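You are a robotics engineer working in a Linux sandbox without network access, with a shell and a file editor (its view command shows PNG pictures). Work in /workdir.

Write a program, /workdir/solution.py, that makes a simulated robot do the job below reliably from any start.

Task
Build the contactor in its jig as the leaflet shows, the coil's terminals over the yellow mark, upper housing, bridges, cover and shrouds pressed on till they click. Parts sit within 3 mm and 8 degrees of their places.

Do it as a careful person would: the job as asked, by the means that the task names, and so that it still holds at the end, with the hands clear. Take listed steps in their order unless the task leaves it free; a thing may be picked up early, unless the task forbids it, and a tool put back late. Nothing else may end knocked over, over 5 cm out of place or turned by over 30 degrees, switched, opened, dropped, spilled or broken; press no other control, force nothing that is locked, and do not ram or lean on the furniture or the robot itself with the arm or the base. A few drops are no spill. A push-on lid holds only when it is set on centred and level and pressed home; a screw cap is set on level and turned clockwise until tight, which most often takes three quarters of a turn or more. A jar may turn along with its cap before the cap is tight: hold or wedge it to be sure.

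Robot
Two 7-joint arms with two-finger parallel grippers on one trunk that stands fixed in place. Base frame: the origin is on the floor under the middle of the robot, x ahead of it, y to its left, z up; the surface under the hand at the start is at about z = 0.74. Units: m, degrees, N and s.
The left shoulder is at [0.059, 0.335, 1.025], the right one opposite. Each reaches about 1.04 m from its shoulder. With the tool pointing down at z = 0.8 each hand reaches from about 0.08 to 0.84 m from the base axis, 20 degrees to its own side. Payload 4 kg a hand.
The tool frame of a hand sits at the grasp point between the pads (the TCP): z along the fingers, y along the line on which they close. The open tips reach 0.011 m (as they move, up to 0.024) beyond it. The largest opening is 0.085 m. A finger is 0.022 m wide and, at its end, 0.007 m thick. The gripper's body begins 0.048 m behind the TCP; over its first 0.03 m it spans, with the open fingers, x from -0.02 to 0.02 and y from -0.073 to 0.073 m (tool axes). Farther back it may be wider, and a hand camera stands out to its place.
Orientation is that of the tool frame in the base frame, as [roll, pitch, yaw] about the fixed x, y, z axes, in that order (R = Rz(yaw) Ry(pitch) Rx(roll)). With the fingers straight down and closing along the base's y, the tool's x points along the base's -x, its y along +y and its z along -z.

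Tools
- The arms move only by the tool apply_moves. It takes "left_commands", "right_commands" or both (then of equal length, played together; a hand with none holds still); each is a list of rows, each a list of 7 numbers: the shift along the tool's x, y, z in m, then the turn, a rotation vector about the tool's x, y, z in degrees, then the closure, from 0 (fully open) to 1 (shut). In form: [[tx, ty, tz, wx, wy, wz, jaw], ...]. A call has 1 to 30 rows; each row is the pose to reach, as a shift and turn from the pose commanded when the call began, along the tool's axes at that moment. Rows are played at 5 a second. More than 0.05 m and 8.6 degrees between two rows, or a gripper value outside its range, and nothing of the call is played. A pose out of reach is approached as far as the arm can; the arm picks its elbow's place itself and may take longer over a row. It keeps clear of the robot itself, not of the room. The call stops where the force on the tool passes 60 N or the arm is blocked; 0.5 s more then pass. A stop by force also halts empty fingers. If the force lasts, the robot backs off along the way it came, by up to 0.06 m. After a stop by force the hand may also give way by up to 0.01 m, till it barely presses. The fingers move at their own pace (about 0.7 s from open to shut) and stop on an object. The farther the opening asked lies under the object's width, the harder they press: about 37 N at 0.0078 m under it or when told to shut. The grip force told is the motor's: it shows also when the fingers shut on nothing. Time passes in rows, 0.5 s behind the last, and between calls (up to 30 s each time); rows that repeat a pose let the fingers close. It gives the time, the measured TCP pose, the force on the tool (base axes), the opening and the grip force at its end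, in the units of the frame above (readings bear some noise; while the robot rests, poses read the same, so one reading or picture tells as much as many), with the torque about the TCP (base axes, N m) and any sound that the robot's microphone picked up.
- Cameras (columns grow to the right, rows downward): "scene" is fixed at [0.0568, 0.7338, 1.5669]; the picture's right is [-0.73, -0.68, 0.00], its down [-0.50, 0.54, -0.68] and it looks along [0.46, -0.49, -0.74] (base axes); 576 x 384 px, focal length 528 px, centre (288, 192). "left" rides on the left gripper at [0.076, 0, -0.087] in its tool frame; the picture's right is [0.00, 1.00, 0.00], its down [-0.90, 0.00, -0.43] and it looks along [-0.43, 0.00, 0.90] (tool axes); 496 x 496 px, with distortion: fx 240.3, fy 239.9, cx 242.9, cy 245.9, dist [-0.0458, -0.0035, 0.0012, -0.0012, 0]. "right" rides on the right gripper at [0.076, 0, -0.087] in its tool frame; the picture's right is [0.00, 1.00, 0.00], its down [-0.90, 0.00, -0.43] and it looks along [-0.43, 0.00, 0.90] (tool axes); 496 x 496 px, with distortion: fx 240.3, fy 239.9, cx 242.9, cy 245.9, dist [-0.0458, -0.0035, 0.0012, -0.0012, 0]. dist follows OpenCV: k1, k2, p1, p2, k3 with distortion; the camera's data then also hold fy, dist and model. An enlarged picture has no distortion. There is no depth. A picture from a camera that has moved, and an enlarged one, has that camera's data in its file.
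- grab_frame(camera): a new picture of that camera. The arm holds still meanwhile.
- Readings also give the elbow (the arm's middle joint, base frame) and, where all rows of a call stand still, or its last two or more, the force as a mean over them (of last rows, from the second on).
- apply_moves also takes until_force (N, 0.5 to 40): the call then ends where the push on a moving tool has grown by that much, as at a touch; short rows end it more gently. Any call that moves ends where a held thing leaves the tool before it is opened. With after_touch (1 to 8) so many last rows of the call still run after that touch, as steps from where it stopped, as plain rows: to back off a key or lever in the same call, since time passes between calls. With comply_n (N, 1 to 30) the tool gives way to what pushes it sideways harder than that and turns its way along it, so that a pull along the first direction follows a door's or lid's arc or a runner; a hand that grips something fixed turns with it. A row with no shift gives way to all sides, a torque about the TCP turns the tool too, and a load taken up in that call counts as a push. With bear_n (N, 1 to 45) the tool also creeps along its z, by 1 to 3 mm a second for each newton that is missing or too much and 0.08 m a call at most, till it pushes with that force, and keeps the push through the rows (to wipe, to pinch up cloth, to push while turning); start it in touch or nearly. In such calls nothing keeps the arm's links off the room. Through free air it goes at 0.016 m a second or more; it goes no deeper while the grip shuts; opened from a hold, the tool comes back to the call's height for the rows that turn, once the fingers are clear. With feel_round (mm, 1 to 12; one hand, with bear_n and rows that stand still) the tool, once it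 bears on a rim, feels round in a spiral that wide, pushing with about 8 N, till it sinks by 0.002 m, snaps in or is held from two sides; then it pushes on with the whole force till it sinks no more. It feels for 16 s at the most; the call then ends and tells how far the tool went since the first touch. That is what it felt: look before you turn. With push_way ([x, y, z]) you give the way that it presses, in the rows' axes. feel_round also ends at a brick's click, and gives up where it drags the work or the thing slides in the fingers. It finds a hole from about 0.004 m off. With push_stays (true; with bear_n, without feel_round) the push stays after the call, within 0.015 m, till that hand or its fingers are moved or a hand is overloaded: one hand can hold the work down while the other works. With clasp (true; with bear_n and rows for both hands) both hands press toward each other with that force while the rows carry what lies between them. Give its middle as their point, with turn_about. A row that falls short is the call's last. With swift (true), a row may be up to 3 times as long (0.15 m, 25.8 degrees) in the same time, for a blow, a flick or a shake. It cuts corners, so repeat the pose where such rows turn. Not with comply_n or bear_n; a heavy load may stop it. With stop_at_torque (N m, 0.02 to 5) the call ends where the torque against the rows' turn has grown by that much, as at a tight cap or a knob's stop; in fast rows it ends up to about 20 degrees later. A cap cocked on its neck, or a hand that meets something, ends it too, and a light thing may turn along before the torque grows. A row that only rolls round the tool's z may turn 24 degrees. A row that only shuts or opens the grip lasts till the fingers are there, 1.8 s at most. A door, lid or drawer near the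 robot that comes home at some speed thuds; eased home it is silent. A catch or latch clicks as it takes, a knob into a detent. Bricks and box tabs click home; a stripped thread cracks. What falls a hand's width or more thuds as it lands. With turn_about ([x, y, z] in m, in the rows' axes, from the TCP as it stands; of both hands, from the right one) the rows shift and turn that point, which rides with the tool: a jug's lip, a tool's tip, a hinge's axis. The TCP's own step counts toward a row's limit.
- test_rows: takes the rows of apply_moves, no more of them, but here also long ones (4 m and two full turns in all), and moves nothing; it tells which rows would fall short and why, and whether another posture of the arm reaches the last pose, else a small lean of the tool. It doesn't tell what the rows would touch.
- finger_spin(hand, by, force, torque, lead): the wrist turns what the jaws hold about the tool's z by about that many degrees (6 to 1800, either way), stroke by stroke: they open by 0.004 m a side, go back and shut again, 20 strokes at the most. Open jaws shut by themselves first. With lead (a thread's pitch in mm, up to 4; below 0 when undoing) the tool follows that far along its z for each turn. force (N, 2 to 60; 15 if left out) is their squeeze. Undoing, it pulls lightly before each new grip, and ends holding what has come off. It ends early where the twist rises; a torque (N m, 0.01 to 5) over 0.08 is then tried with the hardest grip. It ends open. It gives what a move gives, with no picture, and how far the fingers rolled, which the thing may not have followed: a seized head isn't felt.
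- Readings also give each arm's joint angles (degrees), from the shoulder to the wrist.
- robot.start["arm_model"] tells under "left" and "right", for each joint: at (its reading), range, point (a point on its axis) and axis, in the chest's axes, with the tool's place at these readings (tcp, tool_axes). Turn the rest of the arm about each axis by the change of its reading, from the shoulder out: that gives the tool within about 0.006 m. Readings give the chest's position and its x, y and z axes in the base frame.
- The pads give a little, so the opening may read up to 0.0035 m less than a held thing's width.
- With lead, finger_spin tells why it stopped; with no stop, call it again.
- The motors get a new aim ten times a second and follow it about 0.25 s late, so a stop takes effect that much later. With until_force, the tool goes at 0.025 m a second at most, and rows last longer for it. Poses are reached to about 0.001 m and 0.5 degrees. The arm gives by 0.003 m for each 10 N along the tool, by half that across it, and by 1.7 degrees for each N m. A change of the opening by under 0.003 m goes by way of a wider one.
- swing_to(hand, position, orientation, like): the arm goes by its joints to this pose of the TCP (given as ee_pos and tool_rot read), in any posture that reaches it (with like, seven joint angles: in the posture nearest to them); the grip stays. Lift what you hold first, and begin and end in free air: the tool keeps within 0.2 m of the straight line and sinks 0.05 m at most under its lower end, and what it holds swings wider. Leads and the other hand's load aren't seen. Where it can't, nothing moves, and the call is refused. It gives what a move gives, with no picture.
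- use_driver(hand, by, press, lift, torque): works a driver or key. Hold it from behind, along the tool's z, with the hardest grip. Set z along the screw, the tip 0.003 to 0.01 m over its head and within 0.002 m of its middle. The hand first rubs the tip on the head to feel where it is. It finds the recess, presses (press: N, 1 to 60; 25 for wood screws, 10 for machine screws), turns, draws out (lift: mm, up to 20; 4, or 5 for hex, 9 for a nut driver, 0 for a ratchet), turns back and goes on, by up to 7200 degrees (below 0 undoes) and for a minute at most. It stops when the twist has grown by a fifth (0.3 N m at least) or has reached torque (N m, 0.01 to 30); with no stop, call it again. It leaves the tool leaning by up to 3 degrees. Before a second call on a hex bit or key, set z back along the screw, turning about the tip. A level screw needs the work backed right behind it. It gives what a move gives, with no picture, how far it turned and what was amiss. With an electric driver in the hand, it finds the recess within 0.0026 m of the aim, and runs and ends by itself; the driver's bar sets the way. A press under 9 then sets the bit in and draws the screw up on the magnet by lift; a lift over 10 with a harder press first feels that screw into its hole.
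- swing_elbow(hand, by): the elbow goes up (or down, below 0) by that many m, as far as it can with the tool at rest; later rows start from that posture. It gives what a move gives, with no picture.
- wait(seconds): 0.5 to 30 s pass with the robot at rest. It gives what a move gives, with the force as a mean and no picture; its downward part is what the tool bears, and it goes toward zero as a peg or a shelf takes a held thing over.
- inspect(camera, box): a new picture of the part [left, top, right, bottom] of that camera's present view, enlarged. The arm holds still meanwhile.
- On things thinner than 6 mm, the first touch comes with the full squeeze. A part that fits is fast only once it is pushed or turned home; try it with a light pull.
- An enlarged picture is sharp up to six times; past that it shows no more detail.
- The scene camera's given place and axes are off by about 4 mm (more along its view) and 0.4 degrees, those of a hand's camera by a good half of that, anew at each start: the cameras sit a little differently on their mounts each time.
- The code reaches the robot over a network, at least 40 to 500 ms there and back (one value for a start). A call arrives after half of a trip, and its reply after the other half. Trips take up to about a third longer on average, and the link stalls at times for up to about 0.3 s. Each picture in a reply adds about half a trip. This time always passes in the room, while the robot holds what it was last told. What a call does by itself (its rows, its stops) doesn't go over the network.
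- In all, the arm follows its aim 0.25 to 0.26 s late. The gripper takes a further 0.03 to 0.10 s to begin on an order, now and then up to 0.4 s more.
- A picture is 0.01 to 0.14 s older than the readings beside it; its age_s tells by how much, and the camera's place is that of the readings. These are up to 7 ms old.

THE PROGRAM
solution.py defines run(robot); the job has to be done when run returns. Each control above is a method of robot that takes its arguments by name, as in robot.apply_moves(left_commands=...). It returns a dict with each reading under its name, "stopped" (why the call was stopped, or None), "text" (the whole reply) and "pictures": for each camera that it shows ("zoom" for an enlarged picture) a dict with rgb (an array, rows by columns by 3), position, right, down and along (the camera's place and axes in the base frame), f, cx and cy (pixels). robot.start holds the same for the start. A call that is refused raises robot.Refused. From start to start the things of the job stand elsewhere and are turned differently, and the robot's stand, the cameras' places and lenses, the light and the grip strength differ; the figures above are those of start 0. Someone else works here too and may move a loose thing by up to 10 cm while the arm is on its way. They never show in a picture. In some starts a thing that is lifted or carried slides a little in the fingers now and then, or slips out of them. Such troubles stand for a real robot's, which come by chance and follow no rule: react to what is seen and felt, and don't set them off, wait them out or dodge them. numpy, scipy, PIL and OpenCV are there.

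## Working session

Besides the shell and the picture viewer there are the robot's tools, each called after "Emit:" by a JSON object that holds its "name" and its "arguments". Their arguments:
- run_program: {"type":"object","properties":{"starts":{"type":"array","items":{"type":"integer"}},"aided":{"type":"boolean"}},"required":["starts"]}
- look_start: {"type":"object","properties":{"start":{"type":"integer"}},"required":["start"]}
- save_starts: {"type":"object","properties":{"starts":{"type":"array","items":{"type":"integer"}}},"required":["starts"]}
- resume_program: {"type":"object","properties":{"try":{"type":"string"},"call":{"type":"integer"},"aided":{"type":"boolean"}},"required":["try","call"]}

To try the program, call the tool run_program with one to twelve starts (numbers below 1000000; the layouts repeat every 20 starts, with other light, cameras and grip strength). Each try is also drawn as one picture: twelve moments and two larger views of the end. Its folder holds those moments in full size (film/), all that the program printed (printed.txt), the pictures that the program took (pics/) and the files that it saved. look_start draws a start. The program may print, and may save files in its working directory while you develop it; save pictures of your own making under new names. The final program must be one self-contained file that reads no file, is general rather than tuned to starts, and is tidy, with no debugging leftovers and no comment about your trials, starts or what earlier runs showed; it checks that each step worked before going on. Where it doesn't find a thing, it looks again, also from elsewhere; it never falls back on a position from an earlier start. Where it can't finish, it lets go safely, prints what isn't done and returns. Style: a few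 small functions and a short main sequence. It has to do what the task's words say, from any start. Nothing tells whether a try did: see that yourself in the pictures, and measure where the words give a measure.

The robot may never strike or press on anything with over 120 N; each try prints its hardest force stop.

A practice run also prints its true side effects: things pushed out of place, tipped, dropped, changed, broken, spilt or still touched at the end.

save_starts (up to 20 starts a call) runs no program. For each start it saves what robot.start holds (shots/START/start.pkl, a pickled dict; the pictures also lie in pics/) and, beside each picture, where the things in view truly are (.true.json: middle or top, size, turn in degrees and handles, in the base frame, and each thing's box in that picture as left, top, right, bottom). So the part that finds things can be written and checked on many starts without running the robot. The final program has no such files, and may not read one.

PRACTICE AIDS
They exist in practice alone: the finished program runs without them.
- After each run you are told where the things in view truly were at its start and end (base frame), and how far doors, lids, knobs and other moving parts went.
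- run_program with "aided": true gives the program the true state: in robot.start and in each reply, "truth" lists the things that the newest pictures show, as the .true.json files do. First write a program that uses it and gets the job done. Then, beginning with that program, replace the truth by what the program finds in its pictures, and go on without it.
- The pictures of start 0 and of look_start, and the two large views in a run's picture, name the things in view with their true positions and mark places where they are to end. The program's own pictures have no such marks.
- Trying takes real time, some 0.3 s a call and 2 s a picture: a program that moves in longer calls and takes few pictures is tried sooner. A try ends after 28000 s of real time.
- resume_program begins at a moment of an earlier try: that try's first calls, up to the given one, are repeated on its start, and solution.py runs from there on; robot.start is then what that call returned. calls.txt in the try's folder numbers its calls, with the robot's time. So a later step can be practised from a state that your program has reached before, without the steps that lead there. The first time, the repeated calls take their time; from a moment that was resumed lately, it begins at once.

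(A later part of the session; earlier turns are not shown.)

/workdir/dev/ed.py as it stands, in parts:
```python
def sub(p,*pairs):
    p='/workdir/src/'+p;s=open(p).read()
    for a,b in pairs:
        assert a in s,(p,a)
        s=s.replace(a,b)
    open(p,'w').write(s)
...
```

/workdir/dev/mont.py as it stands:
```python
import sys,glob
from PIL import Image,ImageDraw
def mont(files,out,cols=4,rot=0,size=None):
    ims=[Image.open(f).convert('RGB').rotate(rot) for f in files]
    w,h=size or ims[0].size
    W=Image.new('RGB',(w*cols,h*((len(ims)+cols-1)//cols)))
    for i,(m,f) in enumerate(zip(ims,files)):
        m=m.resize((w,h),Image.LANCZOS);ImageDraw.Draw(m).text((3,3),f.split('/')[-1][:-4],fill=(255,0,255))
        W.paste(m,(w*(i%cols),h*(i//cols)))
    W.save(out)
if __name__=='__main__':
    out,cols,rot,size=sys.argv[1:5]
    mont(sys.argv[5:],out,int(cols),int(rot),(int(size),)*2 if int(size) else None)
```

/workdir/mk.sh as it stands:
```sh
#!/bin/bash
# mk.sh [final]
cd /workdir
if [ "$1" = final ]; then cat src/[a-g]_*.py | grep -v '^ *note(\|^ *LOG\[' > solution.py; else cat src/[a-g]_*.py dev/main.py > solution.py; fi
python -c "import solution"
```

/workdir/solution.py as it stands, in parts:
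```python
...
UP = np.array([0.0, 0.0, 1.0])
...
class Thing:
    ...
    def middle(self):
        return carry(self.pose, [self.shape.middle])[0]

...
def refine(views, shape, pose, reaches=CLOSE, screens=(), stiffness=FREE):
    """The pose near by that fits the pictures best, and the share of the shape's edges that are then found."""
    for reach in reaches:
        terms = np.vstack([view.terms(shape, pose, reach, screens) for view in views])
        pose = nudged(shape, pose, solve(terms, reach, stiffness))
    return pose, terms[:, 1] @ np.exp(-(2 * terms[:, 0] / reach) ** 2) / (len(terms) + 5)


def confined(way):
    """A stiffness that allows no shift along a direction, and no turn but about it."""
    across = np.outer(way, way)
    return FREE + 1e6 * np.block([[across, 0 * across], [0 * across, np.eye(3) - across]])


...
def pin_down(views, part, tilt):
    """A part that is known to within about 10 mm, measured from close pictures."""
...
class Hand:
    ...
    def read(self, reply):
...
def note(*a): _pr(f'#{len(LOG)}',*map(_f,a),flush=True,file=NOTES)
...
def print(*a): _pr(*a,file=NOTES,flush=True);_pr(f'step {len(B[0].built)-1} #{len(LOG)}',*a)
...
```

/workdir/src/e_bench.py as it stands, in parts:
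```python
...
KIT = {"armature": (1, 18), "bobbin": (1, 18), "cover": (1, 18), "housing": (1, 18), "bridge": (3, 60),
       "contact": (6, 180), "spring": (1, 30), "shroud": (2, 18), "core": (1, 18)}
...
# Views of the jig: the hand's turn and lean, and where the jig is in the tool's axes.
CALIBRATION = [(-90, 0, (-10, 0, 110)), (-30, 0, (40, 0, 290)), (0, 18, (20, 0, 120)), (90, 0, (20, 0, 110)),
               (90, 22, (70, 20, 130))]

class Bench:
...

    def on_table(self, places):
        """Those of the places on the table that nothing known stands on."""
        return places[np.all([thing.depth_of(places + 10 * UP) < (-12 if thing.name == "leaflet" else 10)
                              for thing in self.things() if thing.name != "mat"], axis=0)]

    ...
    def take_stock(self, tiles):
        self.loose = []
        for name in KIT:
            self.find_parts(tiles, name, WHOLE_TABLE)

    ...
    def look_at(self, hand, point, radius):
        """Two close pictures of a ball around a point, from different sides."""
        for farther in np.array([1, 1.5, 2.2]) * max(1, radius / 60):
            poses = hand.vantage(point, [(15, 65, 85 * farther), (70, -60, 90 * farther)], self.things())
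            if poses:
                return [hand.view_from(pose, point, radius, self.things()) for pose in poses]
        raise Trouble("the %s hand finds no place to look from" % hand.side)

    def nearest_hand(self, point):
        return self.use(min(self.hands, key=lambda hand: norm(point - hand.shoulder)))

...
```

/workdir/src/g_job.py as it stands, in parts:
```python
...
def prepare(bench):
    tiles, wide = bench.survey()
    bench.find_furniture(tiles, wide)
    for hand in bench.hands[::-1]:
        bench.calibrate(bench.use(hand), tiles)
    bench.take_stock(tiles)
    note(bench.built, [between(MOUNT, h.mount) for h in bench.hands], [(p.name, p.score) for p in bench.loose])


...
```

```bash
cd /workdir; cat dev/off.py; cat dev/ed.py; cat dev/t_err.py; cat dev/zs.py; ls dev runs; nproc; df -h /workdir | tail -1
```

```text
"""offline harness"""
import sys,pickle,time;sys.path.insert(0,'/workdir/dev')
import tools,json,glob
from types import SimpleNamespace as NS
def note(*a): pass
class _L(list):
    def __getitem__(s,k): return {}
LOG=_L();CLOCK=[0]
for f in sorted(glob.glob('/workdir/src/[a-g]_*.py')): exec(compile(open(f).read(),f,'exec'))
np.set_printoptions(precision=2,suppress=True,linewidth=170)
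NAME={'magnet core':'core','blue bobbin':'bobbin','return spring':'spring','red armature':'armature','fixed contact':'contact','upper housing':'housing','contact bridge':'bridge','arc cover':'cover','terminal shroud':'shroud','lower housing':'base'}
Thing.__repr__=lambda t:f"<{t.name} {t.score:.2f} ({t.middle[0]:.1f} {t.middle[1]:.1f} {t.middle[2]:.1f}) yaw {bearing(t.pose[:3,0]):.1f} tilt {t.tilt:.1f}>"
class Run:
    def __init__(s,run):
        s.name=run;s.dir='/workdir/runs/'+run;s.L=json.load(open(s.dir+'/log.json'))['log'];s.notes=open(s.dir+'/notes.txt').read().split('\n')
        s.F=sorted(glob.glob(s.dir+'/pics/*zoom.png'),key=lambda f:int(f.split('/')[-1].split('_')[0]))
        s.mount={l['side']:np.array(l['mount']) for l in s.L}
    def __getitem__(s,n):
        l=s.L[n-1];h=NS(side=l['side'],mount=s.mount[l['side']],white=np.array(l['white']),pose=np.array(l['tool']),width=l['width'])
        v=View(h,tools.load(s.F[n-1]));v.log=l;v.n=n;return v
    def things(s,n,kind=None): return [Thing(a,np.array(p),sc) for a,p,sc,k in s.L[n-1].get('things',[]) if kind is None or k==kind]
    def truth(s,n,name=None):
        T=s.L[n-1].get('truth') or []
        T=T['things'] if isinstance(T,dict) else T
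        return [(NAME.get(t['name'],t['name']),np.array(t['centre'])*1000,t['yaw'],t.get('tilt')) for t in T if name is None or NAME.get(t['name'])==name]
    def lines(s,word): return [(int(l.split()[0][1:]),l) for l in s.notes if l.startswith('#') and ' '.join(l.split()[1:]).startswith(word)]
def draw(v,items,gamma=.7,k=1,r=10):
    im=(255*(v.rgb/255.)**gamma).astype(np.uint8);im=cv2.resize(im,None,fx=k,fy=k,interpolation=cv2.INTER_CUBIC)
    for it in items:
        sh,ps=(it.shape,it.pose) if isinstance(it,Thing) else it[:2];M=inv(v.camera)@ps;q=v.pixels(carry(M,sh.edges[~hidden(sh.edges,inv(M)[:3,3],sh.boxes)]))
        for p in q[(abs(q)<3000).all(1)]: cv2.circle(im,tuple(int(c) for c in ((p+.5)*k-.5)*16),r,(0,255,0),-1,cv2.LINE_AA,4)
    cv2.putText(im,f'#{v.n}',(3,14),0,.5,(255,0,255),1)
    return im
def sheet(ims,cols=4,size=400,out='/tmp/z.png'):
    ims=[cv2.resize(m,(size,size),interpolation=cv2.INTER_AREA) for m in ims];ims+=[ims[0]*0]*(-len(ims)%cols)
    cv2.imwrite(out,np.vstack([np.hstack(ims[i:i+cols]) for i in range(0,len(ims),cols)])[...,::-1])
def fake_hand(side):
    h=Hand.__new__(Hand);h.side=side;h.sign=1 if side=='left' else -1;h.shoulder=np.array([60,335*h.sign,1025]);return h
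def fake_bench(R,n):
    B=Bench.__new__(Bench);B.hands=[fake_hand('left'),fake_hand('right')];B.furniture,B.built,B.loose=(R.things(n,k) for k in range(3));B.misses=[];return B
def showm(m): return m and f"{m.hand.side} cost {m.cost:.1f} w {m.grasp.width:.1f} tip {carry(m.hold,[UP*tip_reach(m.grasp.width)])[0]} pitch {angle(m.hold[:3,2],-UP):.0f} lean {angle((m.start@m.hold)[:3,2],-UP):.0f}->{angle((m.goal@m.hold)[:3,2],-UP):.0f} goal tilt {angle(m.goal[:3,2],UP):.0f}"
import re
def recal(R):
    jig0=R.things(21,1)[0];first=R.lines('== 0')[0][0]
    for side in ('right','left'):
        V=[R[n] for n in range(1,first+1) if R.L[n-1]['side']==side];h=V[0].hand
        for v in V: v.hand=h
        h.mount=MOUNT;V=[v for v in V if v.f>250 and v.off_middle([jig0.middle])<.9]
        calibrate(h,V,jig0);R.mount[side]=h.mount
def parse(l): return [(m[0],float(m[1]),np.array(list(map(float,m[2].split()))),float(m[3]),float(m[4])) for m in re.findall(r'<(\w+) (\S+) \(([^)]*)\) yaw (\S+) tilt ([^>]+)>',l)]
def sub(p,*pairs):
    p='/workdir/src/'+p;s=open(p).read()
    for a,b in pairs:
        assert a in s,(p,a)
        s=s.replace(a,b)
    open(p,'w').write(s)
def cut(p,a,b,new):
    p='/workdir/src/'+p;s=open(p).read();i=s.index(a);j=s.index(b,i) if b else len(s)
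    open(p,'w').write(s[:i]+new+s[j:])
exec(open('/workdir/dev/off.py').read())
import collections
E=collections.defaultdict(list)
for d in sorted(glob.glob('/workdir/runs/'+sys.argv[1])):
    R=Run(d.split('/')[-1]);per=collections.defaultdict(list)
    for n,l in R.lines('close'):
        p=parse(l)
        if len(p)<2 or p[1][1]<.32: continue
        name,sc,m,yaw,tilt=p[1];T=[t for t in R.truth(n,name) if norm(t[1]-m)<12]
        if not T: continue
        t=T[0];e=m-t[1];tt=t[3] or 0;flat=abs(tilt)<.05
        E[name,'flat' if flat else 'free','T0' if tt==0 else 'T+'].append([*e,tilt-tt]);per[R.L[n-1]['side']].append(sc)
        if (norm(e)>2.2 or abs(tilt-tt)>3.5) and len(sys.argv)>2: print(R.name,n,R.L[n-1]['side'],name,sc,e,tilt,tt)
    print(R.name,{k:round(float(np.mean(v)),2) for k,v in per.items()},[l[l.index(') ([')+2:][:70] for l in R.notes if 'base 0' in l[:20]])
for k in sorted(E): a=np.array(E[k]);print(k,len(a),'mean',a.mean(0),'sd',a.std(0))
import sys,glob
sys.path.insert(0,'/workdir/dev')
from mont import mont
from PIL import Image,ImageDraw
run=sys.argv[1];cols=int(sys.argv[2]);size=int(sys.argv[3])
F=sorted(glob.glob(f'/workdir/runs/{run}/pics/*zoom.png'),key=lambda f:int(f.split('/')[-1].split('_')[0]))
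N=[]
for a in sys.argv[4:]:
    if '-' in a: x,y=map(int,a.split('-'));N+=list(range(x,y+1))
    else: N.append(int(a))
W=Image.new('RGB',(size*cols,size*((len(N)+cols-1)//cols)))
for i,n in enumerate(N):
    m=Image.open(F[n-1]).convert('RGB').point(lambda v:255*(v/255)**.75).resize((size,size),Image.LANCZOS);ImageDraw.Draw(m).text((3,3),f'#{n}',fill=(255,0,255))
    W.paste(m,(size*(i%cols),size*(i//cols)))
W.save('/tmp/z.png')
dev:
base.py
collect.py
ed.py
exp1.py
fitdev.py
hand0.py
m1.py
m2.pkl
m2.py
m3.py
m4.pkl
m4.py
main.py
mont.py
o1.txt
off.py
t1.py
t2.py
t3.py
t4.py
t5.py
t_close.py
t_err.py
t_flip.py
tools.py
zs.py

runs:
002_start0
003_start0
004_start0
005_start0
006_start0
007_start0
008_start1
008_start5
009_start0
009_start5
010_start0
011_start0
012_start0
012_start2
013_start0
014_start0
014_start2
014_start3
014_start4
015_start0
015_start1
015_start3
015_start5
015_start6
015_start7
016_start5
017_start10
017_start11
017_start12
017_start13
017_start14
017_start3
017_start8
017_start9
018_start12
019_start12
2
/dev/vda        252G  1.7G   80G   2% /
```

```bash
cd /workdir; cp -r src src_v3; cat dev/exp1.py; python - <<'E'
exec(open('dev/ed.py').read())
sub('e_bench.py',('''CALIBRATION = [(-90, 0, (-10, 0, 110)), (-30, 0, (40, 0, 290)), (0, 18, (20, 0, 120)), (90, 0, (20, 0, 110)),
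               (90, 22, (70, 20, 130))]''','''CALIBRATION = [(-90, 0, (10, 85, 120)), (-90, 0, (10, -85, 120)), (-30, 0, (40, 0, 290)), (0, 18, (-10, 0, 110)),
               (0, 0, (110, 0, 110)), (90, 0, (10, 85, 120)), (90, 0, (10, -85, 120)), (90, 22, (70, 20, 130))]'''),
('''    def on_table(self, places):''','''    def refit_mats(self, tiles):
        for mat in self.furniture[1:]:
            mat.pose = refine(tiles, mat.shape, mat.pose, (4, 3, 2, 1.5), stiffness=confined(UP))[0]

    def on_table(self, places):'''))
sub('g_job.py',('''    bench.take_stock(tiles)
''','''    bench.refit_mats(tiles)
    bench.take_stock(tiles)
'''))
E
cat > dev/exp2.py <<'E'


def build(bench):
    prepare(bench)
    note("== 0 stock", CLOCK[0])
    for part in sorted(bench.loose, key=lambda p: (p.middle[1] > 0, round(p.middle[0] / 80), p.middle[1])):
        try:
            hand = bench.nearest_hand(part.middle)
            seen = pin_down(bench.look_at(hand, part.middle, part.shape.radius + 18), part, KIT[part.name][1])
            note("close", part, seen)
        except Trouble as t:
            print(t)
E
./mk.sh; cat dev/exp2.py >> solution.py; python -c "import solution"
```

```text
STEPS[:]=[STEPS[4],STEPS[14],STEPS[16]]
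_ins=insert
def insert(bench,move,depth,clicks):
    if move.grasp.name!='shroud': return _ins(bench,move,depth,clicks)
    hand=move.hand;R=bench.robot
    hand.travel(shifted(move.goal,(depth+12)*UP)@inv(move.held),bench.things())
    other=[h for h in bench.hands if h is not hand][0]
    p=move.goal[:3,3]+[-28,0,15]
    T=frame(yaw=-25)@tool(170,(0,-38,0));other.travel(put(T,p+[-95,45,22]),bench.things(),100)
    def pics():
        other.picture_of(p,45);hand.picture_of(move.goal[:3,3]+15*UP,45)
    pics()
    hand.settle(shifted(move.goal,(depth+2)*UP)@inv(move.held),0.3)
    h=lower(move,-4,5);note('down',between(move.goal,hand.pose@move.held),hand.force);pics()
    for f in (10,16,24):
        if 'snap' in hand.heard[-5:] and h<3: break
        h=lower(move,-f,f);note('press',f,between(move.goal,hand.pose@move.held),hand.force);pics()
    let_go(hand);pics();other.park(bench.things());return True
_pl0=plan
def plan(hand,part,goals,lean,things):
    m=_pl0(hand,part,goals,lean,things)
    if m: note('tool in goal',np.round((inv(B[0].built[-1].pose)@m.goal@m.hold)[:3,2:].T,2))
    return m
_sn=seat_on
def seat_on(bench,name,place):
    s=_sn(bench,name,place)
    if place[0,3]!=0 and s[1,3]<bench.built[0].pose[1,3]: s=_sn(bench,name,frame(yaw=180)@place)
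    return s
_ts=Bench.take_stock
def ts(s,t):
    _ts(s,t);sh=[p for p in s.loose if p.name=='shroud']
    for p in sh: p.failures=int(p.middle[1]>0)
Bench.take_stock=ts
```

Emit:
{"name": "run_program", "arguments": {"starts": [10,12,15,16,17,18,19,2], "aided": true}}

```text
start 10: the program ran to its end; ended at 278 s after 147 calls; force stops 0; side effects: none; picture: runs/020_start10/film.png
truly, at the start (base frame, m): magnet core middle [0.464, 0.093, 0.755], turned 143.0 degrees; blue bobbin middle [0.631, 0.155, 0.762], turned 64.0 degrees; return spring middle [0.552, 0.28, 0.754], turned 69.0 degrees; red armature middle [0.758, 0.018, 0.766], turned -67.0 degrees; fixed contact middle [0.705, -0.339, 0.755], turned -91.0 degrees; fixed contact middle [0.488, -0.032, 0.747], turned -157.0 degrees; fixed contact middle [0.552, -0.001, 0.747], turned -92.0 degrees; fixed contact middle [0.64, -0.452, 0.747], turned 159.0 degrees; fixed contact middle [0.426, -0.279, 0.747], turned -21.0 degrees; fixed contact middle [0.538, -0.348, 0.755], turned 124.0 degrees; upper housing middle [0.49, 0.222, 0.768], turned 97.0 degrees; contact bridge middle [0.667, -0.086, 0.747], turned 35.0 degrees; contact bridge middle [0.468, -0.207, 0.753], turned -35.0 degrees; contact bridge middle [0.472, -0.333, 0.753], turned 6.0 degrees; arc cover middle [0.757, 0.434, 0.756], turned 85.0 degrees; terminal shroud middle [0.732, -0.112, 0.751], turned -118.0 degrees
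truly, at the end (base frame, m): magnet core middle [0.464, 0.093, 0.755], turned 143.0 degrees; blue bobbin middle [0.631, 0.155, 0.762], turned 64.0 degrees; return spring middle [0.552, 0.28, 0.754], turned 69.0 degrees; red armature middle [0.758, 0.018, 0.766], turned -67.0 degrees; fixed contact middle [0.705, -0.339, 0.755], turned -91.0 degrees; fixed contact middle [0.488, -0.032, 0.747], turned -157.0 degrees; fixed contact middle [0.552, -0.001, 0.747], turned -92.0 degrees; fixed contact middle [0.64, -0.452, 0.747], turned 159.0 degrees; fixed contact middle [0.426, -0.279, 0.747], turned -21.0 degrees; fixed contact middle [0.538, -0.348, 0.755], turned 124.0 degrees; upper housing middle [0.49, 0.222, 0.768], turned 97.0 degrees; contact bridge middle [0.667, -0.086, 0.747], turned 35.0 degrees; contact bridge middle [0.468, -0.207, 0.753], turned -35.0 degrees; contact bridge middle [0.472, -0.333, 0.753], turned 6.0 degrees; arc cover middle [0.757, 0.434, 0.756], turned 85.0 degrees; terminal shroud middle [0.732, -0.112, 0.751], turned -118.0 degrees
step 0 #68 Not fitted: core, bobbin, spring, armature, housing, contact, contact, contact, contact, contact, contact, bridge, bridge, bridge, cover, shroud, shroud

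start 12: the program ran to its end; ended at 270 s after 148 calls; force stops 0; side effects: none; picture: runs/020_start12/film.png
truly, at the start (base frame, m): magnet core middle [0.532, 0.503, 0.763], turned -124.0 degrees; blue bobbin middle [0.439, 0.438, 0.756], turned -9.0 degrees; return spring middle [0.418, 0.121, 0.746], turned -109.0 degrees; red armature middle [0.517, 0.065, 0.766], turned -81.0 degrees; fixed contact middle [0.486, 0.217, 0.747], turned -154.0 degrees; fixed contact middle [0.578, -0.195, 0.755], turned -54.0 degrees; fixed contact middle [0.594, -0.244, 0.755], turned 33.0 degrees; fixed contact middle [0.48, -0.126, 0.755], turned -62.0 degrees; fixed contact middle [0.455, -0.07, 0.751], turned -14.0 degrees; fixed contact middle [0.741, -0.222, 0.755], turned -65.0 degrees; upper housing middle [0.732, 0.342, 0.768], turned -29.0 degrees; contact bridge middle [0.686, 0.003, 0.751], turned -98.0 degrees; contact bridge middle [0.686, -0.189, 0.755], turned 142.0 degrees; contact bridge middle [0.694, -0.251, 0.755], turned 157.0 degrees; arc cover middle [0.606, 0.401, 0.759], turned 3.0 degrees; terminal shroud middle [0.519, -0.313, 0.751], turned 16.0 degrees
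truly, at the end (base frame, m): magnet core middle [0.532, 0.503, 0.763], turned -124.0 degrees; blue bobbin middle [0.439, 0.438, 0.756], turned -9.0 degrees; return spring middle [0.418, 0.121, 0.746], turned -109.0 degrees; red armature middle [0.517, 0.065, 0.766], turned -81.0 degrees; fixed contact middle [0.486, 0.217, 0.747], turned -154.0 degrees; fixed contact middle [0.578, -0.195, 0.755], turned -54.0 degrees; fixed contact middle [0.594, -0.244, 0.755], turned 33.0 degrees; fixed contact middle [0.48, -0.126, 0.755], turned -62.0 degrees; fixed contact middle [0.455, -0.07, 0.751], turned -14.0 degrees; fixed contact middle [0.741, -0.222, 0.755], turned -65.0 degrees; upper housing middle [0.732, 0.342, 0.768], turned -29.0 degrees; contact bridge middle [0.686, 0.003, 0.751], turned -98.0 degrees; contact bridge middle [0.686, -0.189, 0.755], turned 142.0 degrees; contact bridge middle [0.694, -0.251, 0.755], turned 157.0 degrees; arc cover middle [0.606, 0.401, 0.759], turned 3.0 degrees; terminal shroud middle [0.519, -0.313, 0.751], turned 16.0 degrees
step 0 #70 Not fitted: core, bobbin, spring, armature, housing, contact, contact, contact, contact, contact, contact, bridge, bridge, bridge, cover, shroud, shroud

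start 15: the program ran to its end; ended at 274 s after 143 calls; force stops 0; side effects: none; picture: runs/020_start15/film.png
truly, at the start (base frame, m): magnet core middle [0.51, 0.181, 0.763], turned 29.0 degrees; blue bobbin middle [0.351, 0.323, 0.764], turned -59.0 degrees; return spring middle [0.284, 0.095, 0.746], turned -11.0 degrees; red armature middle [0.597, 0.034, 0.766], turned 118.0 degrees; fixed contact middle [0.315, -0.062, 0.747], turned 1.0 degrees; fixed contact middle [0.523, -0.334, 0.755], turned 157.0 degrees; fixed contact middle [0.297, -0.452, 0.747], turned 102.0 degrees; fixed contact middle [0.415, -0.4, 0.755], turned -46.0 degrees; fixed contact middle [0.546, -0.22, 0.755], turned -77.0 degrees; fixed contact middle [0.309, -0.128, 0.747], turned 79.0 degrees; upper housing middle [0.368, 0.027, 0.76], turned -101.0 degrees; contact bridge middle [0.28, 0.011, 0.747], turned -4.0 degrees; contact bridge middle [0.456, -0.143, 0.747], turned 36.0 degrees; contact bridge middle [0.328, -0.227, 0.754], turned -171.0 degrees; arc cover middle [0.404, 0.149, 0.759], turned -31.0 degrees; terminal shroud middle [0.461, -0.214, 0.759], turned -167.0 degrees
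truly, at the end (base frame, m): magnet core middle [0.51, 0.181, 0.763], turned 29.0 degrees; blue bobbin middle [0.351, 0.323, 0.764], turned -59.0 degrees; return spring middle [0.284, 0.095, 0.746], turned -11.0 degrees; red armature middle [0.597, 0.034, 0.766], turned 118.0 degrees; fixed contact middle [0.315, -0.062, 0.747], turned 1.0 degrees; fixed contact middle [0.523, -0.334, 0.755], turned 157.0 degrees; fixed contact middle [0.297, -0.452, 0.747], turned 102.0 degrees; fixed contact middle [0.415, -0.4, 0.755], turned -46.0 degrees; fixed contact middle [0.546, -0.22, 0.755], turned -77.0 degrees; fixed contact middle [0.309, -0.128, 0.747], turned 79.0 degrees; upper housing middle [0.368, 0.027, 0.76], turned -101.0 degrees; contact bridge middle [0.28, 0.011, 0.747], turned -4.0 degrees; contact bridge middle [0.456, -0.143, 0.747], turned 36.0 degrees; contact bridge middle [0.328, -0.227, 0.754], turned -171.0 degrees; arc cover middle [0.404, 0.149, 0.759], turned -31.0 degrees; terminal shroud middle [0.461, -0.214, 0.759], turned -167.0 degrees
step 0 #68 Not fitted: core, bobbin, spring, armature, housing, contact, contact, contact, contact, contact, contact, bridge, bridge, bridge, cover, shroud, shroud

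start 16: the program ran to its end; ended at 276 s after 152 calls; force stops 0; side effects: none; picture: runs/020_start16/film.png
truly, at the start (base frame, m): magnet core middle [0.484, 0.07, 0.755], turned 171.0 degrees; blue bobbin middle [0.77, 0.374, 0.756], turned 90.0 degrees; return spring middle [0.379, 0.183, 0.746], turned 28.0 degrees; red armature middle [0.614, 0.379, 0.766], turned -55.0 degrees; fixed contact middle [0.388, -0.366, 0.747], turned 142.0 degrees; fixed contact middle [0.652, -0.248, 0.755], turned 79.0 degrees; fixed contact middle [0.73, -0.289, 0.747], turned -94.0 degrees; fixed contact middle [0.461, 0.023, 0.747], turned -54.0 degrees; fixed contact middle [0.389, -0.047, 0.747], turned -128.0 degrees; fixed contact middle [0.697, -0.041, 0.747], turned -54.0 degrees; upper housing middle [0.68, 0.176, 0.768], turned -135.0 degrees; contact bridge middle [0.557, -0.239, 0.755], turned -19.0 degrees; contact bridge middle [0.394, -0.12, 0.747], turned -51.0 degrees; contact bridge middle [0.733, -0.21, 0.747], turned -112.0 degrees; arc cover middle [0.409, 0.322, 0.757], turned -169.0 degrees; terminal shroud middle [0.628, -0.182, 0.755], turned 30.0 degrees
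truly, at the end (base frame, m): magnet core middle [0.484, 0.07, 0.755], turned 171.0 degrees; blue bobbin middle [0.77, 0.374, 0.756], turned 90.0 degrees; return spring middle [0.379, 0.183, 0.746], turned 28.0 degrees; red armature middle [0.614, 0.379, 0.766], turned -55.0 degrees; fixed contact middle [0.388, -0.366, 0.747], turned 142.0 degrees; fixed contact middle [0.652, -0.248, 0.755], turned 79.0 degrees; fixed contact middle [0.73, -0.289, 0.747], turned -94.0 degrees; fixed contact middle [0.461, 0.023, 0.747], turned -54.0 degrees; fixed contact middle [0.389, -0.047, 0.747], turned -128.0 degrees; fixed contact middle [0.697, -0.041, 0.747], turned -54.0 degrees; upper housing middle [0.68, 0.176, 0.768], turned -135.0 degrees; contact bridge middle [0.557, -0.239, 0.755], turned -19.0 degrees; contact bridge middle [0.394, -0.12, 0.747], turned -51.0 degrees; contact bridge middle [0.733, -0.21, 0.747], turned -112.0 degrees; arc cover middle [0.409, 0.322, 0.757], turned -169.0 degrees; terminal shroud middle [0.628, -0.182, 0.755], turned 30.0 degrees
step 0 #70 Not fitted: core, bobbin, spring, armature, housing, contact, contact, contact, contact, contact, contact, bridge, bridge, bridge, cover, shroud, shroud

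start 17: the program ran to its end; ended at 291 s after 154 calls; force stops 0; side effects: none; picture: runs/020_start17/film.png
truly, at the start (base frame, m): magnet core middle [0.504, 0.319, 0.763], turned 136.0 degrees; blue bobbin middle [0.528, 0.034, 0.756], turned 48.0 degrees; return spring middle [0.474, -0.057, 0.746], turned 175.0 degrees; red armature middle [0.694, 0.343, 0.774], turned 180.0 degrees; fixed contact middle [0.745, -0.101, 0.747], turned 73.0 degrees; fixed contact middle [0.542, -0.249, 0.755], turned 35.0 degrees; fixed contact middle [0.63, -0.424, 0.753], turned -47.0 degrees; fixed contact middle [0.498, -0.137, 0.747], turned -26.0 degrees; fixed contact middle [0.439, -0.183, 0.747], turned 68.0 degrees; fixed contact middle [0.503, -0.449, 0.747], turned 17.0 degrees; upper housing middle [0.448, 0.191, 0.766], turned 8.0 degrees; contact bridge middle [0.46, -0.001, 0.747], turned -59.0 degrees; contact bridge middle [0.519, -0.085, 0.747], turned 107.0 degrees; contact bridge middle [0.439, -0.242, 0.747], turned 123.0 degrees; arc cover middle [0.56, 0.192, 0.759], turned 66.0 degrees; terminal shroud middle [0.746, 0.019, 0.751], turned -11.0 degrees
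truly, at the end (base frame, m): magnet core middle [0.504, 0.319, 0.763], turned 136.0 degrees; blue bobbin middle [0.528, 0.034, 0.756], turned 48.0 degrees; return spring middle [0.474, -0.057, 0.746], turned 175.0 degrees; red armature middle [0.694, 0.343, 0.774], turned 180.0 degrees; fixed contact middle [0.745, -0.101, 0.747], turned 73.0 degrees; fixed contact middle [0.542, -0.249, 0.755], turned 35.0 degrees; fixed contact middle [0.63, -0.424, 0.753], turned -47.0 degrees; fixed contact middle [0.498, -0.137, 0.747], turned -26.0 degrees; fixed contact middle [0.439, -0.183, 0.747], turned 68.0 degrees; fixed contact middle [0.503, -0.449, 0.747], turned 17.0 degrees; upper housing middle [0.448, 0.191, 0.766], turned 8.0 degrees; contact bridge middle [0.46, -0.001, 0.747], turned -59.0 degrees; contact bridge middle [0.519, -0.085, 0.747], turned 107.0 degrees; contact bridge middle [0.439, -0.242, 0.747], turned 123.0 degrees; arc cover middle [0.56, 0.192, 0.759], turned 66.0 degrees; terminal shroud middle [0.746, 0.019, 0.751], turned -11.0 degrees
step 0 #70 Not fitted: core, bobbin, spring, armature, housing, contact, contact, contact, contact, contact, contact, bridge, bridge, bridge, cover, shroud, shroud

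start 18: the program ran to its end; ended at 287 s after 152 calls; force stops 0; side effects: none; picture: runs/020_start18/film.png
truly, at the start (base frame, m): magnet core middle [0.502, 0.213, 0.763], turned 38.0 degrees; blue bobbin middle [0.723, 0.363, 0.761], turned 20.0 degrees; return spring middle [0.542, 0.312, 0.754], turned 124.0 degrees; red armature middle [0.433, 0.308, 0.774], turned -164.0 degrees; fixed contact middle [0.448, 0.069, 0.747], turned 66.0 degrees; fixed contact middle [0.532, -0.24, 0.755], turned -88.0 degrees; fixed contact middle [0.544, -0.384, 0.747], turned 22.0 degrees; fixed contact middle [0.386, -0.269, 0.747], turned 51.0 degrees; fixed contact middle [0.493, 0.004, 0.747], turned 73.0 degrees; fixed contact middle [0.666, -0.321, 0.755], turned 116.0 degrees; upper housing middle [0.542, 0.472, 0.766], turned -17.0 degrees; contact bridge middle [0.684, -0.172, 0.755], turned 100.0 degrees; contact bridge middle [0.605, -0.122, 0.754], turned 57.0 degrees; contact bridge middle [0.502, -0.325, 0.755], turned -24.0 degrees; arc cover middle [0.702, 0.464, 0.755], turned -155.0 degrees; terminal shroud middle [0.683, -0.23, 0.755], turned -59.0 degrees
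truly, at the end (base frame, m): magnet core middle [0.502, 0.213, 0.763], turned 38.0 degrees; blue bobbin middle [0.723, 0.363, 0.761], turned 20.0 degrees; return spring middle [0.542, 0.312, 0.754], turned 124.0 degrees; red armature middle [0.433, 0.308, 0.774], turned -164.0 degrees; fixed contact middle [0.448, 0.069, 0.747], turned 66.0 degrees; fixed contact middle [0.467, -0.286, 0.755], turned -130.0 degrees; fixed contact middle [0.544, -0.384, 0.747], turned 22.0 degrees; fixed contact middle [0.386, -0.269, 0.747], turned 51.0 degrees; fixed contact middle [0.493, 0.004, 0.747], turned 73.0 degrees; fixed contact middle [0.666, -0.321, 0.755], turned 116.0 degrees; upper housing middle [0.542, 0.472, 0.766], turned -17.0 degrees; contact bridge middle [0.684, -0.172, 0.755], turned 100.0 degrees; contact bridge middle [0.605, -0.122, 0.754], turned 57.0 degrees; contact bridge middle [0.502, -0.325, 0.755], turned -24.0 degrees; arc cover middle [0.702, 0.464, 0.755], turned -155.0 degrees; terminal shroud middle [0.683, -0.23, 0.755], turned -59.0 degrees
step 0 #70 Not fitted: core, bobbin, spring, armature, housing, contact, contact, contact, contact, contact, contact, bridge, bridge, bridge, cover, shroud, shroud

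start 19: the program ran to its end; ended at 279 s after 150 calls; force stops 0; side effects: none; picture: runs/020_start19/film.png
truly, at the start (base frame, m): magnet core middle [0.747, -0.03, 0.755], turned -130.0 degrees; blue bobbin middle [0.478, 0.18, 0.764], turned 166.0 degrees; return spring middle [0.757, 0.198, 0.751], turned -58.0 degrees; red armature middle [0.45, 0.403, 0.766], turned -155.0 degrees; fixed contact middle [0.83, -0.258, 0.747], turned -172.0 degrees; fixed contact middle [0.445, 0.001, 0.747], turned 63.0 degrees; fixed contact middle [0.594, -0.168, 0.755], turned 81.0 degrees; fixed contact middle [0.541, 0.037, 0.747], turned 148.0 degrees; fixed contact middle [0.691, -0.143, 0.755], turned 157.0 degrees; fixed contact middle [0.72, -0.396, 0.747], turned 14.0 degrees; upper housing middle [0.567, 0.431, 0.765], turned -23.0 degrees; contact bridge middle [0.473, -0.189, 0.755], turned 94.0 degrees; contact bridge middle [0.528, -0.024, 0.747], turned 50.0 degrees; contact bridge middle [0.558, -0.349, 0.755], turned 154.0 degrees; arc cover middle [0.799, 0.294, 0.751], turned 175.0 degrees; terminal shroud middle [0.483, -0.3, 0.755], turned -72.0 degrees
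truly, at the end (base frame, m): magnet core middle [0.747, -0.03, 0.755], turned -130.0 degrees; blue bobbin middle [0.478, 0.18, 0.764], turned 166.0 degrees; return spring middle [0.757, 0.198, 0.751], turned -58.0 degrees; red armature middle [0.45, 0.403, 0.766], turned -155.0 degrees; fixed contact middle [0.83, -0.258, 0.747], turned -172.0 degrees; fixed contact middle [0.445, 0.001, 0.747], turned 63.0 degrees; fixed contact middle [0.594, -0.168, 0.755], turned 81.0 degrees; fixed contact middle [0.541, 0.037, 0.747], turned 148.0 degrees; fixed contact middle [0.644, -0.164, 0.755], turned 173.0 degrees; fixed contact middle [0.72, -0.396, 0.747], turned 14.0 degrees; upper housing middle [0.567, 0.431, 0.765], turned -23.0 degrees; contact bridge middle [0.473, -0.189, 0.755], turned 94.0 degrees; contact bridge middle [0.528, -0.024, 0.747], turned 50.0 degrees; contact bridge middle [0.558, -0.349, 0.755], turned 154.0 degrees; arc cover middle [0.799, 0.294, 0.751], turned 175.0 degrees; terminal shroud middle [0.483, -0.3, 0.755], turned -72.0 degrees
step 0 #70 Not fitted: core, bobbin, spring, armature, housing, contact, contact, contact, contact, contact, contact, bridge, bridge, bridge, cover, shroud, shroud

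start 2: the program ran to its end; ended at 269 s after 149 calls; force stops 0; side effects: none; picture: runs/020_start2/film.png
truly, at the start (base frame, m): magnet core middle [0.399, 0.102, 0.755], turned 126.0 degrees; blue bobbin middle [0.644, 0.477, 0.756], turned -101.0 degrees; return spring middle [0.48, 0.319, 0.754], turned 61.0 degrees; red armature middle [0.377, 0.302, 0.774], turned 126.0 degrees; fixed contact middle [0.558, 0.198, 0.755], turned 112.0 degrees; fixed contact middle [0.41, -0.025, 0.747], turned -13.0 degrees; fixed contact middle [0.555, -0.271, 0.755], turned 129.0 degrees; fixed contact middle [0.632, -0.221, 0.755], turned -72.0 degrees; fixed contact middle [0.63, 0.076, 0.747], turned 59.0 degrees; fixed contact middle [0.69, -0.263, 0.747], turned 71.0 degrees; upper housing middle [0.634, 0.369, 0.767], turned -94.0 degrees; contact bridge middle [0.359, -0.022, 0.747], turned 118.0 degrees; contact bridge middle [0.412, -0.252, 0.755], turned 123.0 degrees; contact bridge middle [0.429, -0.316, 0.751], turned -42.0 degrees; arc cover middle [0.427, 0.484, 0.755], turned 151.0 degrees; terminal shroud middle [0.534, -0.115, 0.759], turned -32.0 degrees
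truly, at the end (base frame, m): magnet core middle [0.399, 0.102, 0.755], turned 126.0 degrees; blue bobbin middle [0.644, 0.477, 0.756], turned -101.0 degrees; return spring middle [0.48, 0.319, 0.754], turned 61.0 degrees; red armature middle [0.377, 0.302, 0.774], turned 126.0 degrees; fixed contact middle [0.558, 0.198, 0.755], turned 112.0 degrees; fixed contact middle [0.41, -0.025, 0.747], turned -13.0 degrees; fixed contact middle [0.555, -0.271, 0.755], turned 129.0 degrees; fixed contact middle [0.632, -0.221, 0.755], turned -72.0 degrees; fixed contact middle [0.63, 0.076, 0.747], turned 59.0 degrees; fixed contact middle [0.69, -0.263, 0.747], turned 71.0 degrees; upper housing middle [0.634, 0.369, 0.767], turned -94.0 degrees; contact bridge middle [0.359, -0.022, 0.747], turned 118.0 degrees; contact bridge middle [0.412, -0.252, 0.755], turned 123.0 degrees; contact bridge middle [0.429, -0.316, 0.751], turned -42.0 degrees; arc cover middle [0.427, 0.484, 0.755], turned 151.0 degrees; terminal shroud middle [0.534, -0.115, 0.759], turned -32.0 degrees
step 0 #70 Not fitted: core, bobbin, spring, armature, housing, contact, contact, contact, contact, contact, contact, bridge, bridge, bridge, cover, shroud, shroud
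```

```bash
cd /workdir; python dev/t_err.py '020*' v; tail -n1 runs/020*/notes.txt | grep real
```

```text
020_start10 {'right': 0.57, 'left': 0.53} ['([ 1.6 -0.1 -0.1 -0.1  0.  -0.1] [-0.4  0.6 -0.2  0.1 -0.  -0. ]) ((ar']
020_start12 {'right': 0.57, 'left': 0.57} ['([ 0.6  2.   0.1  0.2 -0.  -0. ] [-0.5  2.4  1.7  0.   0.2  0.2]) ((ar']
020_start15 {'right': 0.56, 'left': 0.54} ['([ 0.   1.7 -5.3  0.2 -0.2 -0.1] [ 0.   0.1 -2.3  0.   0.2 -0. ]) ((ar']
020_start16 {'right': 0.58, 'left': 0.54} ['([ 0.3  2.  -6.  -0.1 -0.2  0. ] [ 0.6  1.8  0.7  0.1  0.2 -0.2]) ((ar']
020_start17 {'right': 0.55, 'left': 0.51} ['([-0.9  1.9  3.1  0.1  0.   0.1] [-0.4  2.4  1.9 -0.1  0.2 -0. ]) ((ar']
020_start18 {'right': 0.59, 'left': 0.51} ['([ 0.6 -1.5 -0.1 -0.  -0.   0.2] [ 0.1  3.4 -5.   0.2  0.2  0. ]) ((ar']
020_start19 66 left housing 0.45 [ 0.3  2.4 -4.4] 0.0 7
020_start19 68 left spring 0.54 [ 0.2 -0.5  1.3] 21.9 28
020_start19 {'right': 0.54, 'left': 0.53} ['([-0.1  1.2 -0.  -0.   0.1 -0.1] [-0.2 -1.6 -1.2  0.2 -0.1  0. ]) ((ar']
020_start2 {'right': 0.57, 'left': 0.54} ['([ 1.1  2.8 -3.3 -0.1 -0.1  0. ] [-2.2  0.5 -1.4 -0.2  0.1  0.2]) ((ar']
('armature', 'flat', 'T0') 8 mean [0.03 0.06 0.   0.  ] sd [0.47 0.36 0.   0.  ]
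('bobbin', 'flat', 'T0') 6 mean [-0.05 -0.17 -0.02  0.  ] sd [0.42 0.44 0.04 0.  ]
('bobbin', 'free', 'T+') 2 mean [ 0.3   0.   -0.85 -1.1 ] sd [0.5  0.3  0.45 1.9 ]
('bridge', 'flat', 'T0') 9 mean [-0.13  0.14 -0.4   0.  ] sd [0.23 0.26 0.   0.  ]
('bridge', 'free', 'T+') 4 mean [-0.45  0.35  0.25  0.18] sd [0.25 0.23 0.26 0.78]
('bridge', 'free', 'T0') 8 mean [0.13 0.05 0.14 0.55] sd [0.17 0.38 0.55 0.29]
('contact', 'flat', 'T0') 40 mean [-0.03  0.16  0.2   0.  ] sd [0.45 0.35 0.   0.  ]
('contact', 'free', 'T+') 2 mean [-0.3   0.55  0.45 -0.15] sd [0.1  0.35 0.55 1.65]
('contact', 'free', 'T0') 3 mean [0.07 0.2  0.4  2.2 ] sd [0.05 0.14 0.65 0.59]
('core', 'flat', 'T0') 6 mean [-0.03  0.08 -0.3   0.  ] sd [0.3  0.41 0.   0.  ]
('core', 'free', 'T0') 2 mean [-0.2   0.25 -1.45  1.15] sd [0.3  0.25 0.05 0.55]
('cover', 'flat', 'T0') 3 mean [-0.03 -0.03 -0.1   0.  ] sd [0.12 0.26 0.   0.  ]
('cover', 'free', 'T+') 4 mean [-0.07 -0.47 -0.65  0.05] sd [0.3  0.29 0.36 0.52]
('cover', 'free', 'T0') 1 mean [ 0.  -0.1 -1.1  0.4] sd [0. 0. 0. 0.]
('housing', 'flat', 'T+') 1 mean [ 0.3  2.4 -4.4 -7. ] sd [0. 0. 0. 0.]
('housing', 'flat', 'T0') 4 mean [ 0.   -0.13  0.6   0.  ] sd [0.16 0.55 0.   0.  ]
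('housing', 'free', 'T+') 3 mean [ 0.17  0.07 -0.67 -1.2 ] sd [0.24 0.47 0.5  0.64]
('shroud', 'flat', 'T0') 4 mean [-0.2   0.1   0.35  0.  ] sd [0.07 0.23 0.05 0.  ]
('shroud', 'free', 'T+') 3 mean [ 0.33  0.17  0.5  -0.  ] sd [0.31 0.33 0.14 0.22]
('shroud', 'free', 'T0') 1 mean [ 0.3 -0.3  1.1  1.2] sd [0. 0. 0. 0.]
('spring', 'flat', 'T0') 7 mean [-0.14  0.06  0.    0.  ] sd [0.41 0.5  0.   0.  ]
('spring', 'free', 'T+') 1 mean [ 0.2 -0.5  1.3 -6.1] sd [0. 0. 0. 0.]
#68 real 429.11 cpu 72.14
#70 real 431.11 cpu 75.45
#68 real 434.29 cpu 72.35
#70 real 422.34 cpu 75.09
#70 real 439.95 cpu 74.89
#70 real 452.83 cpu 74.73
#70 real 436.68 cpu 76.03
#70 real 429.68 cpu 75.50
```

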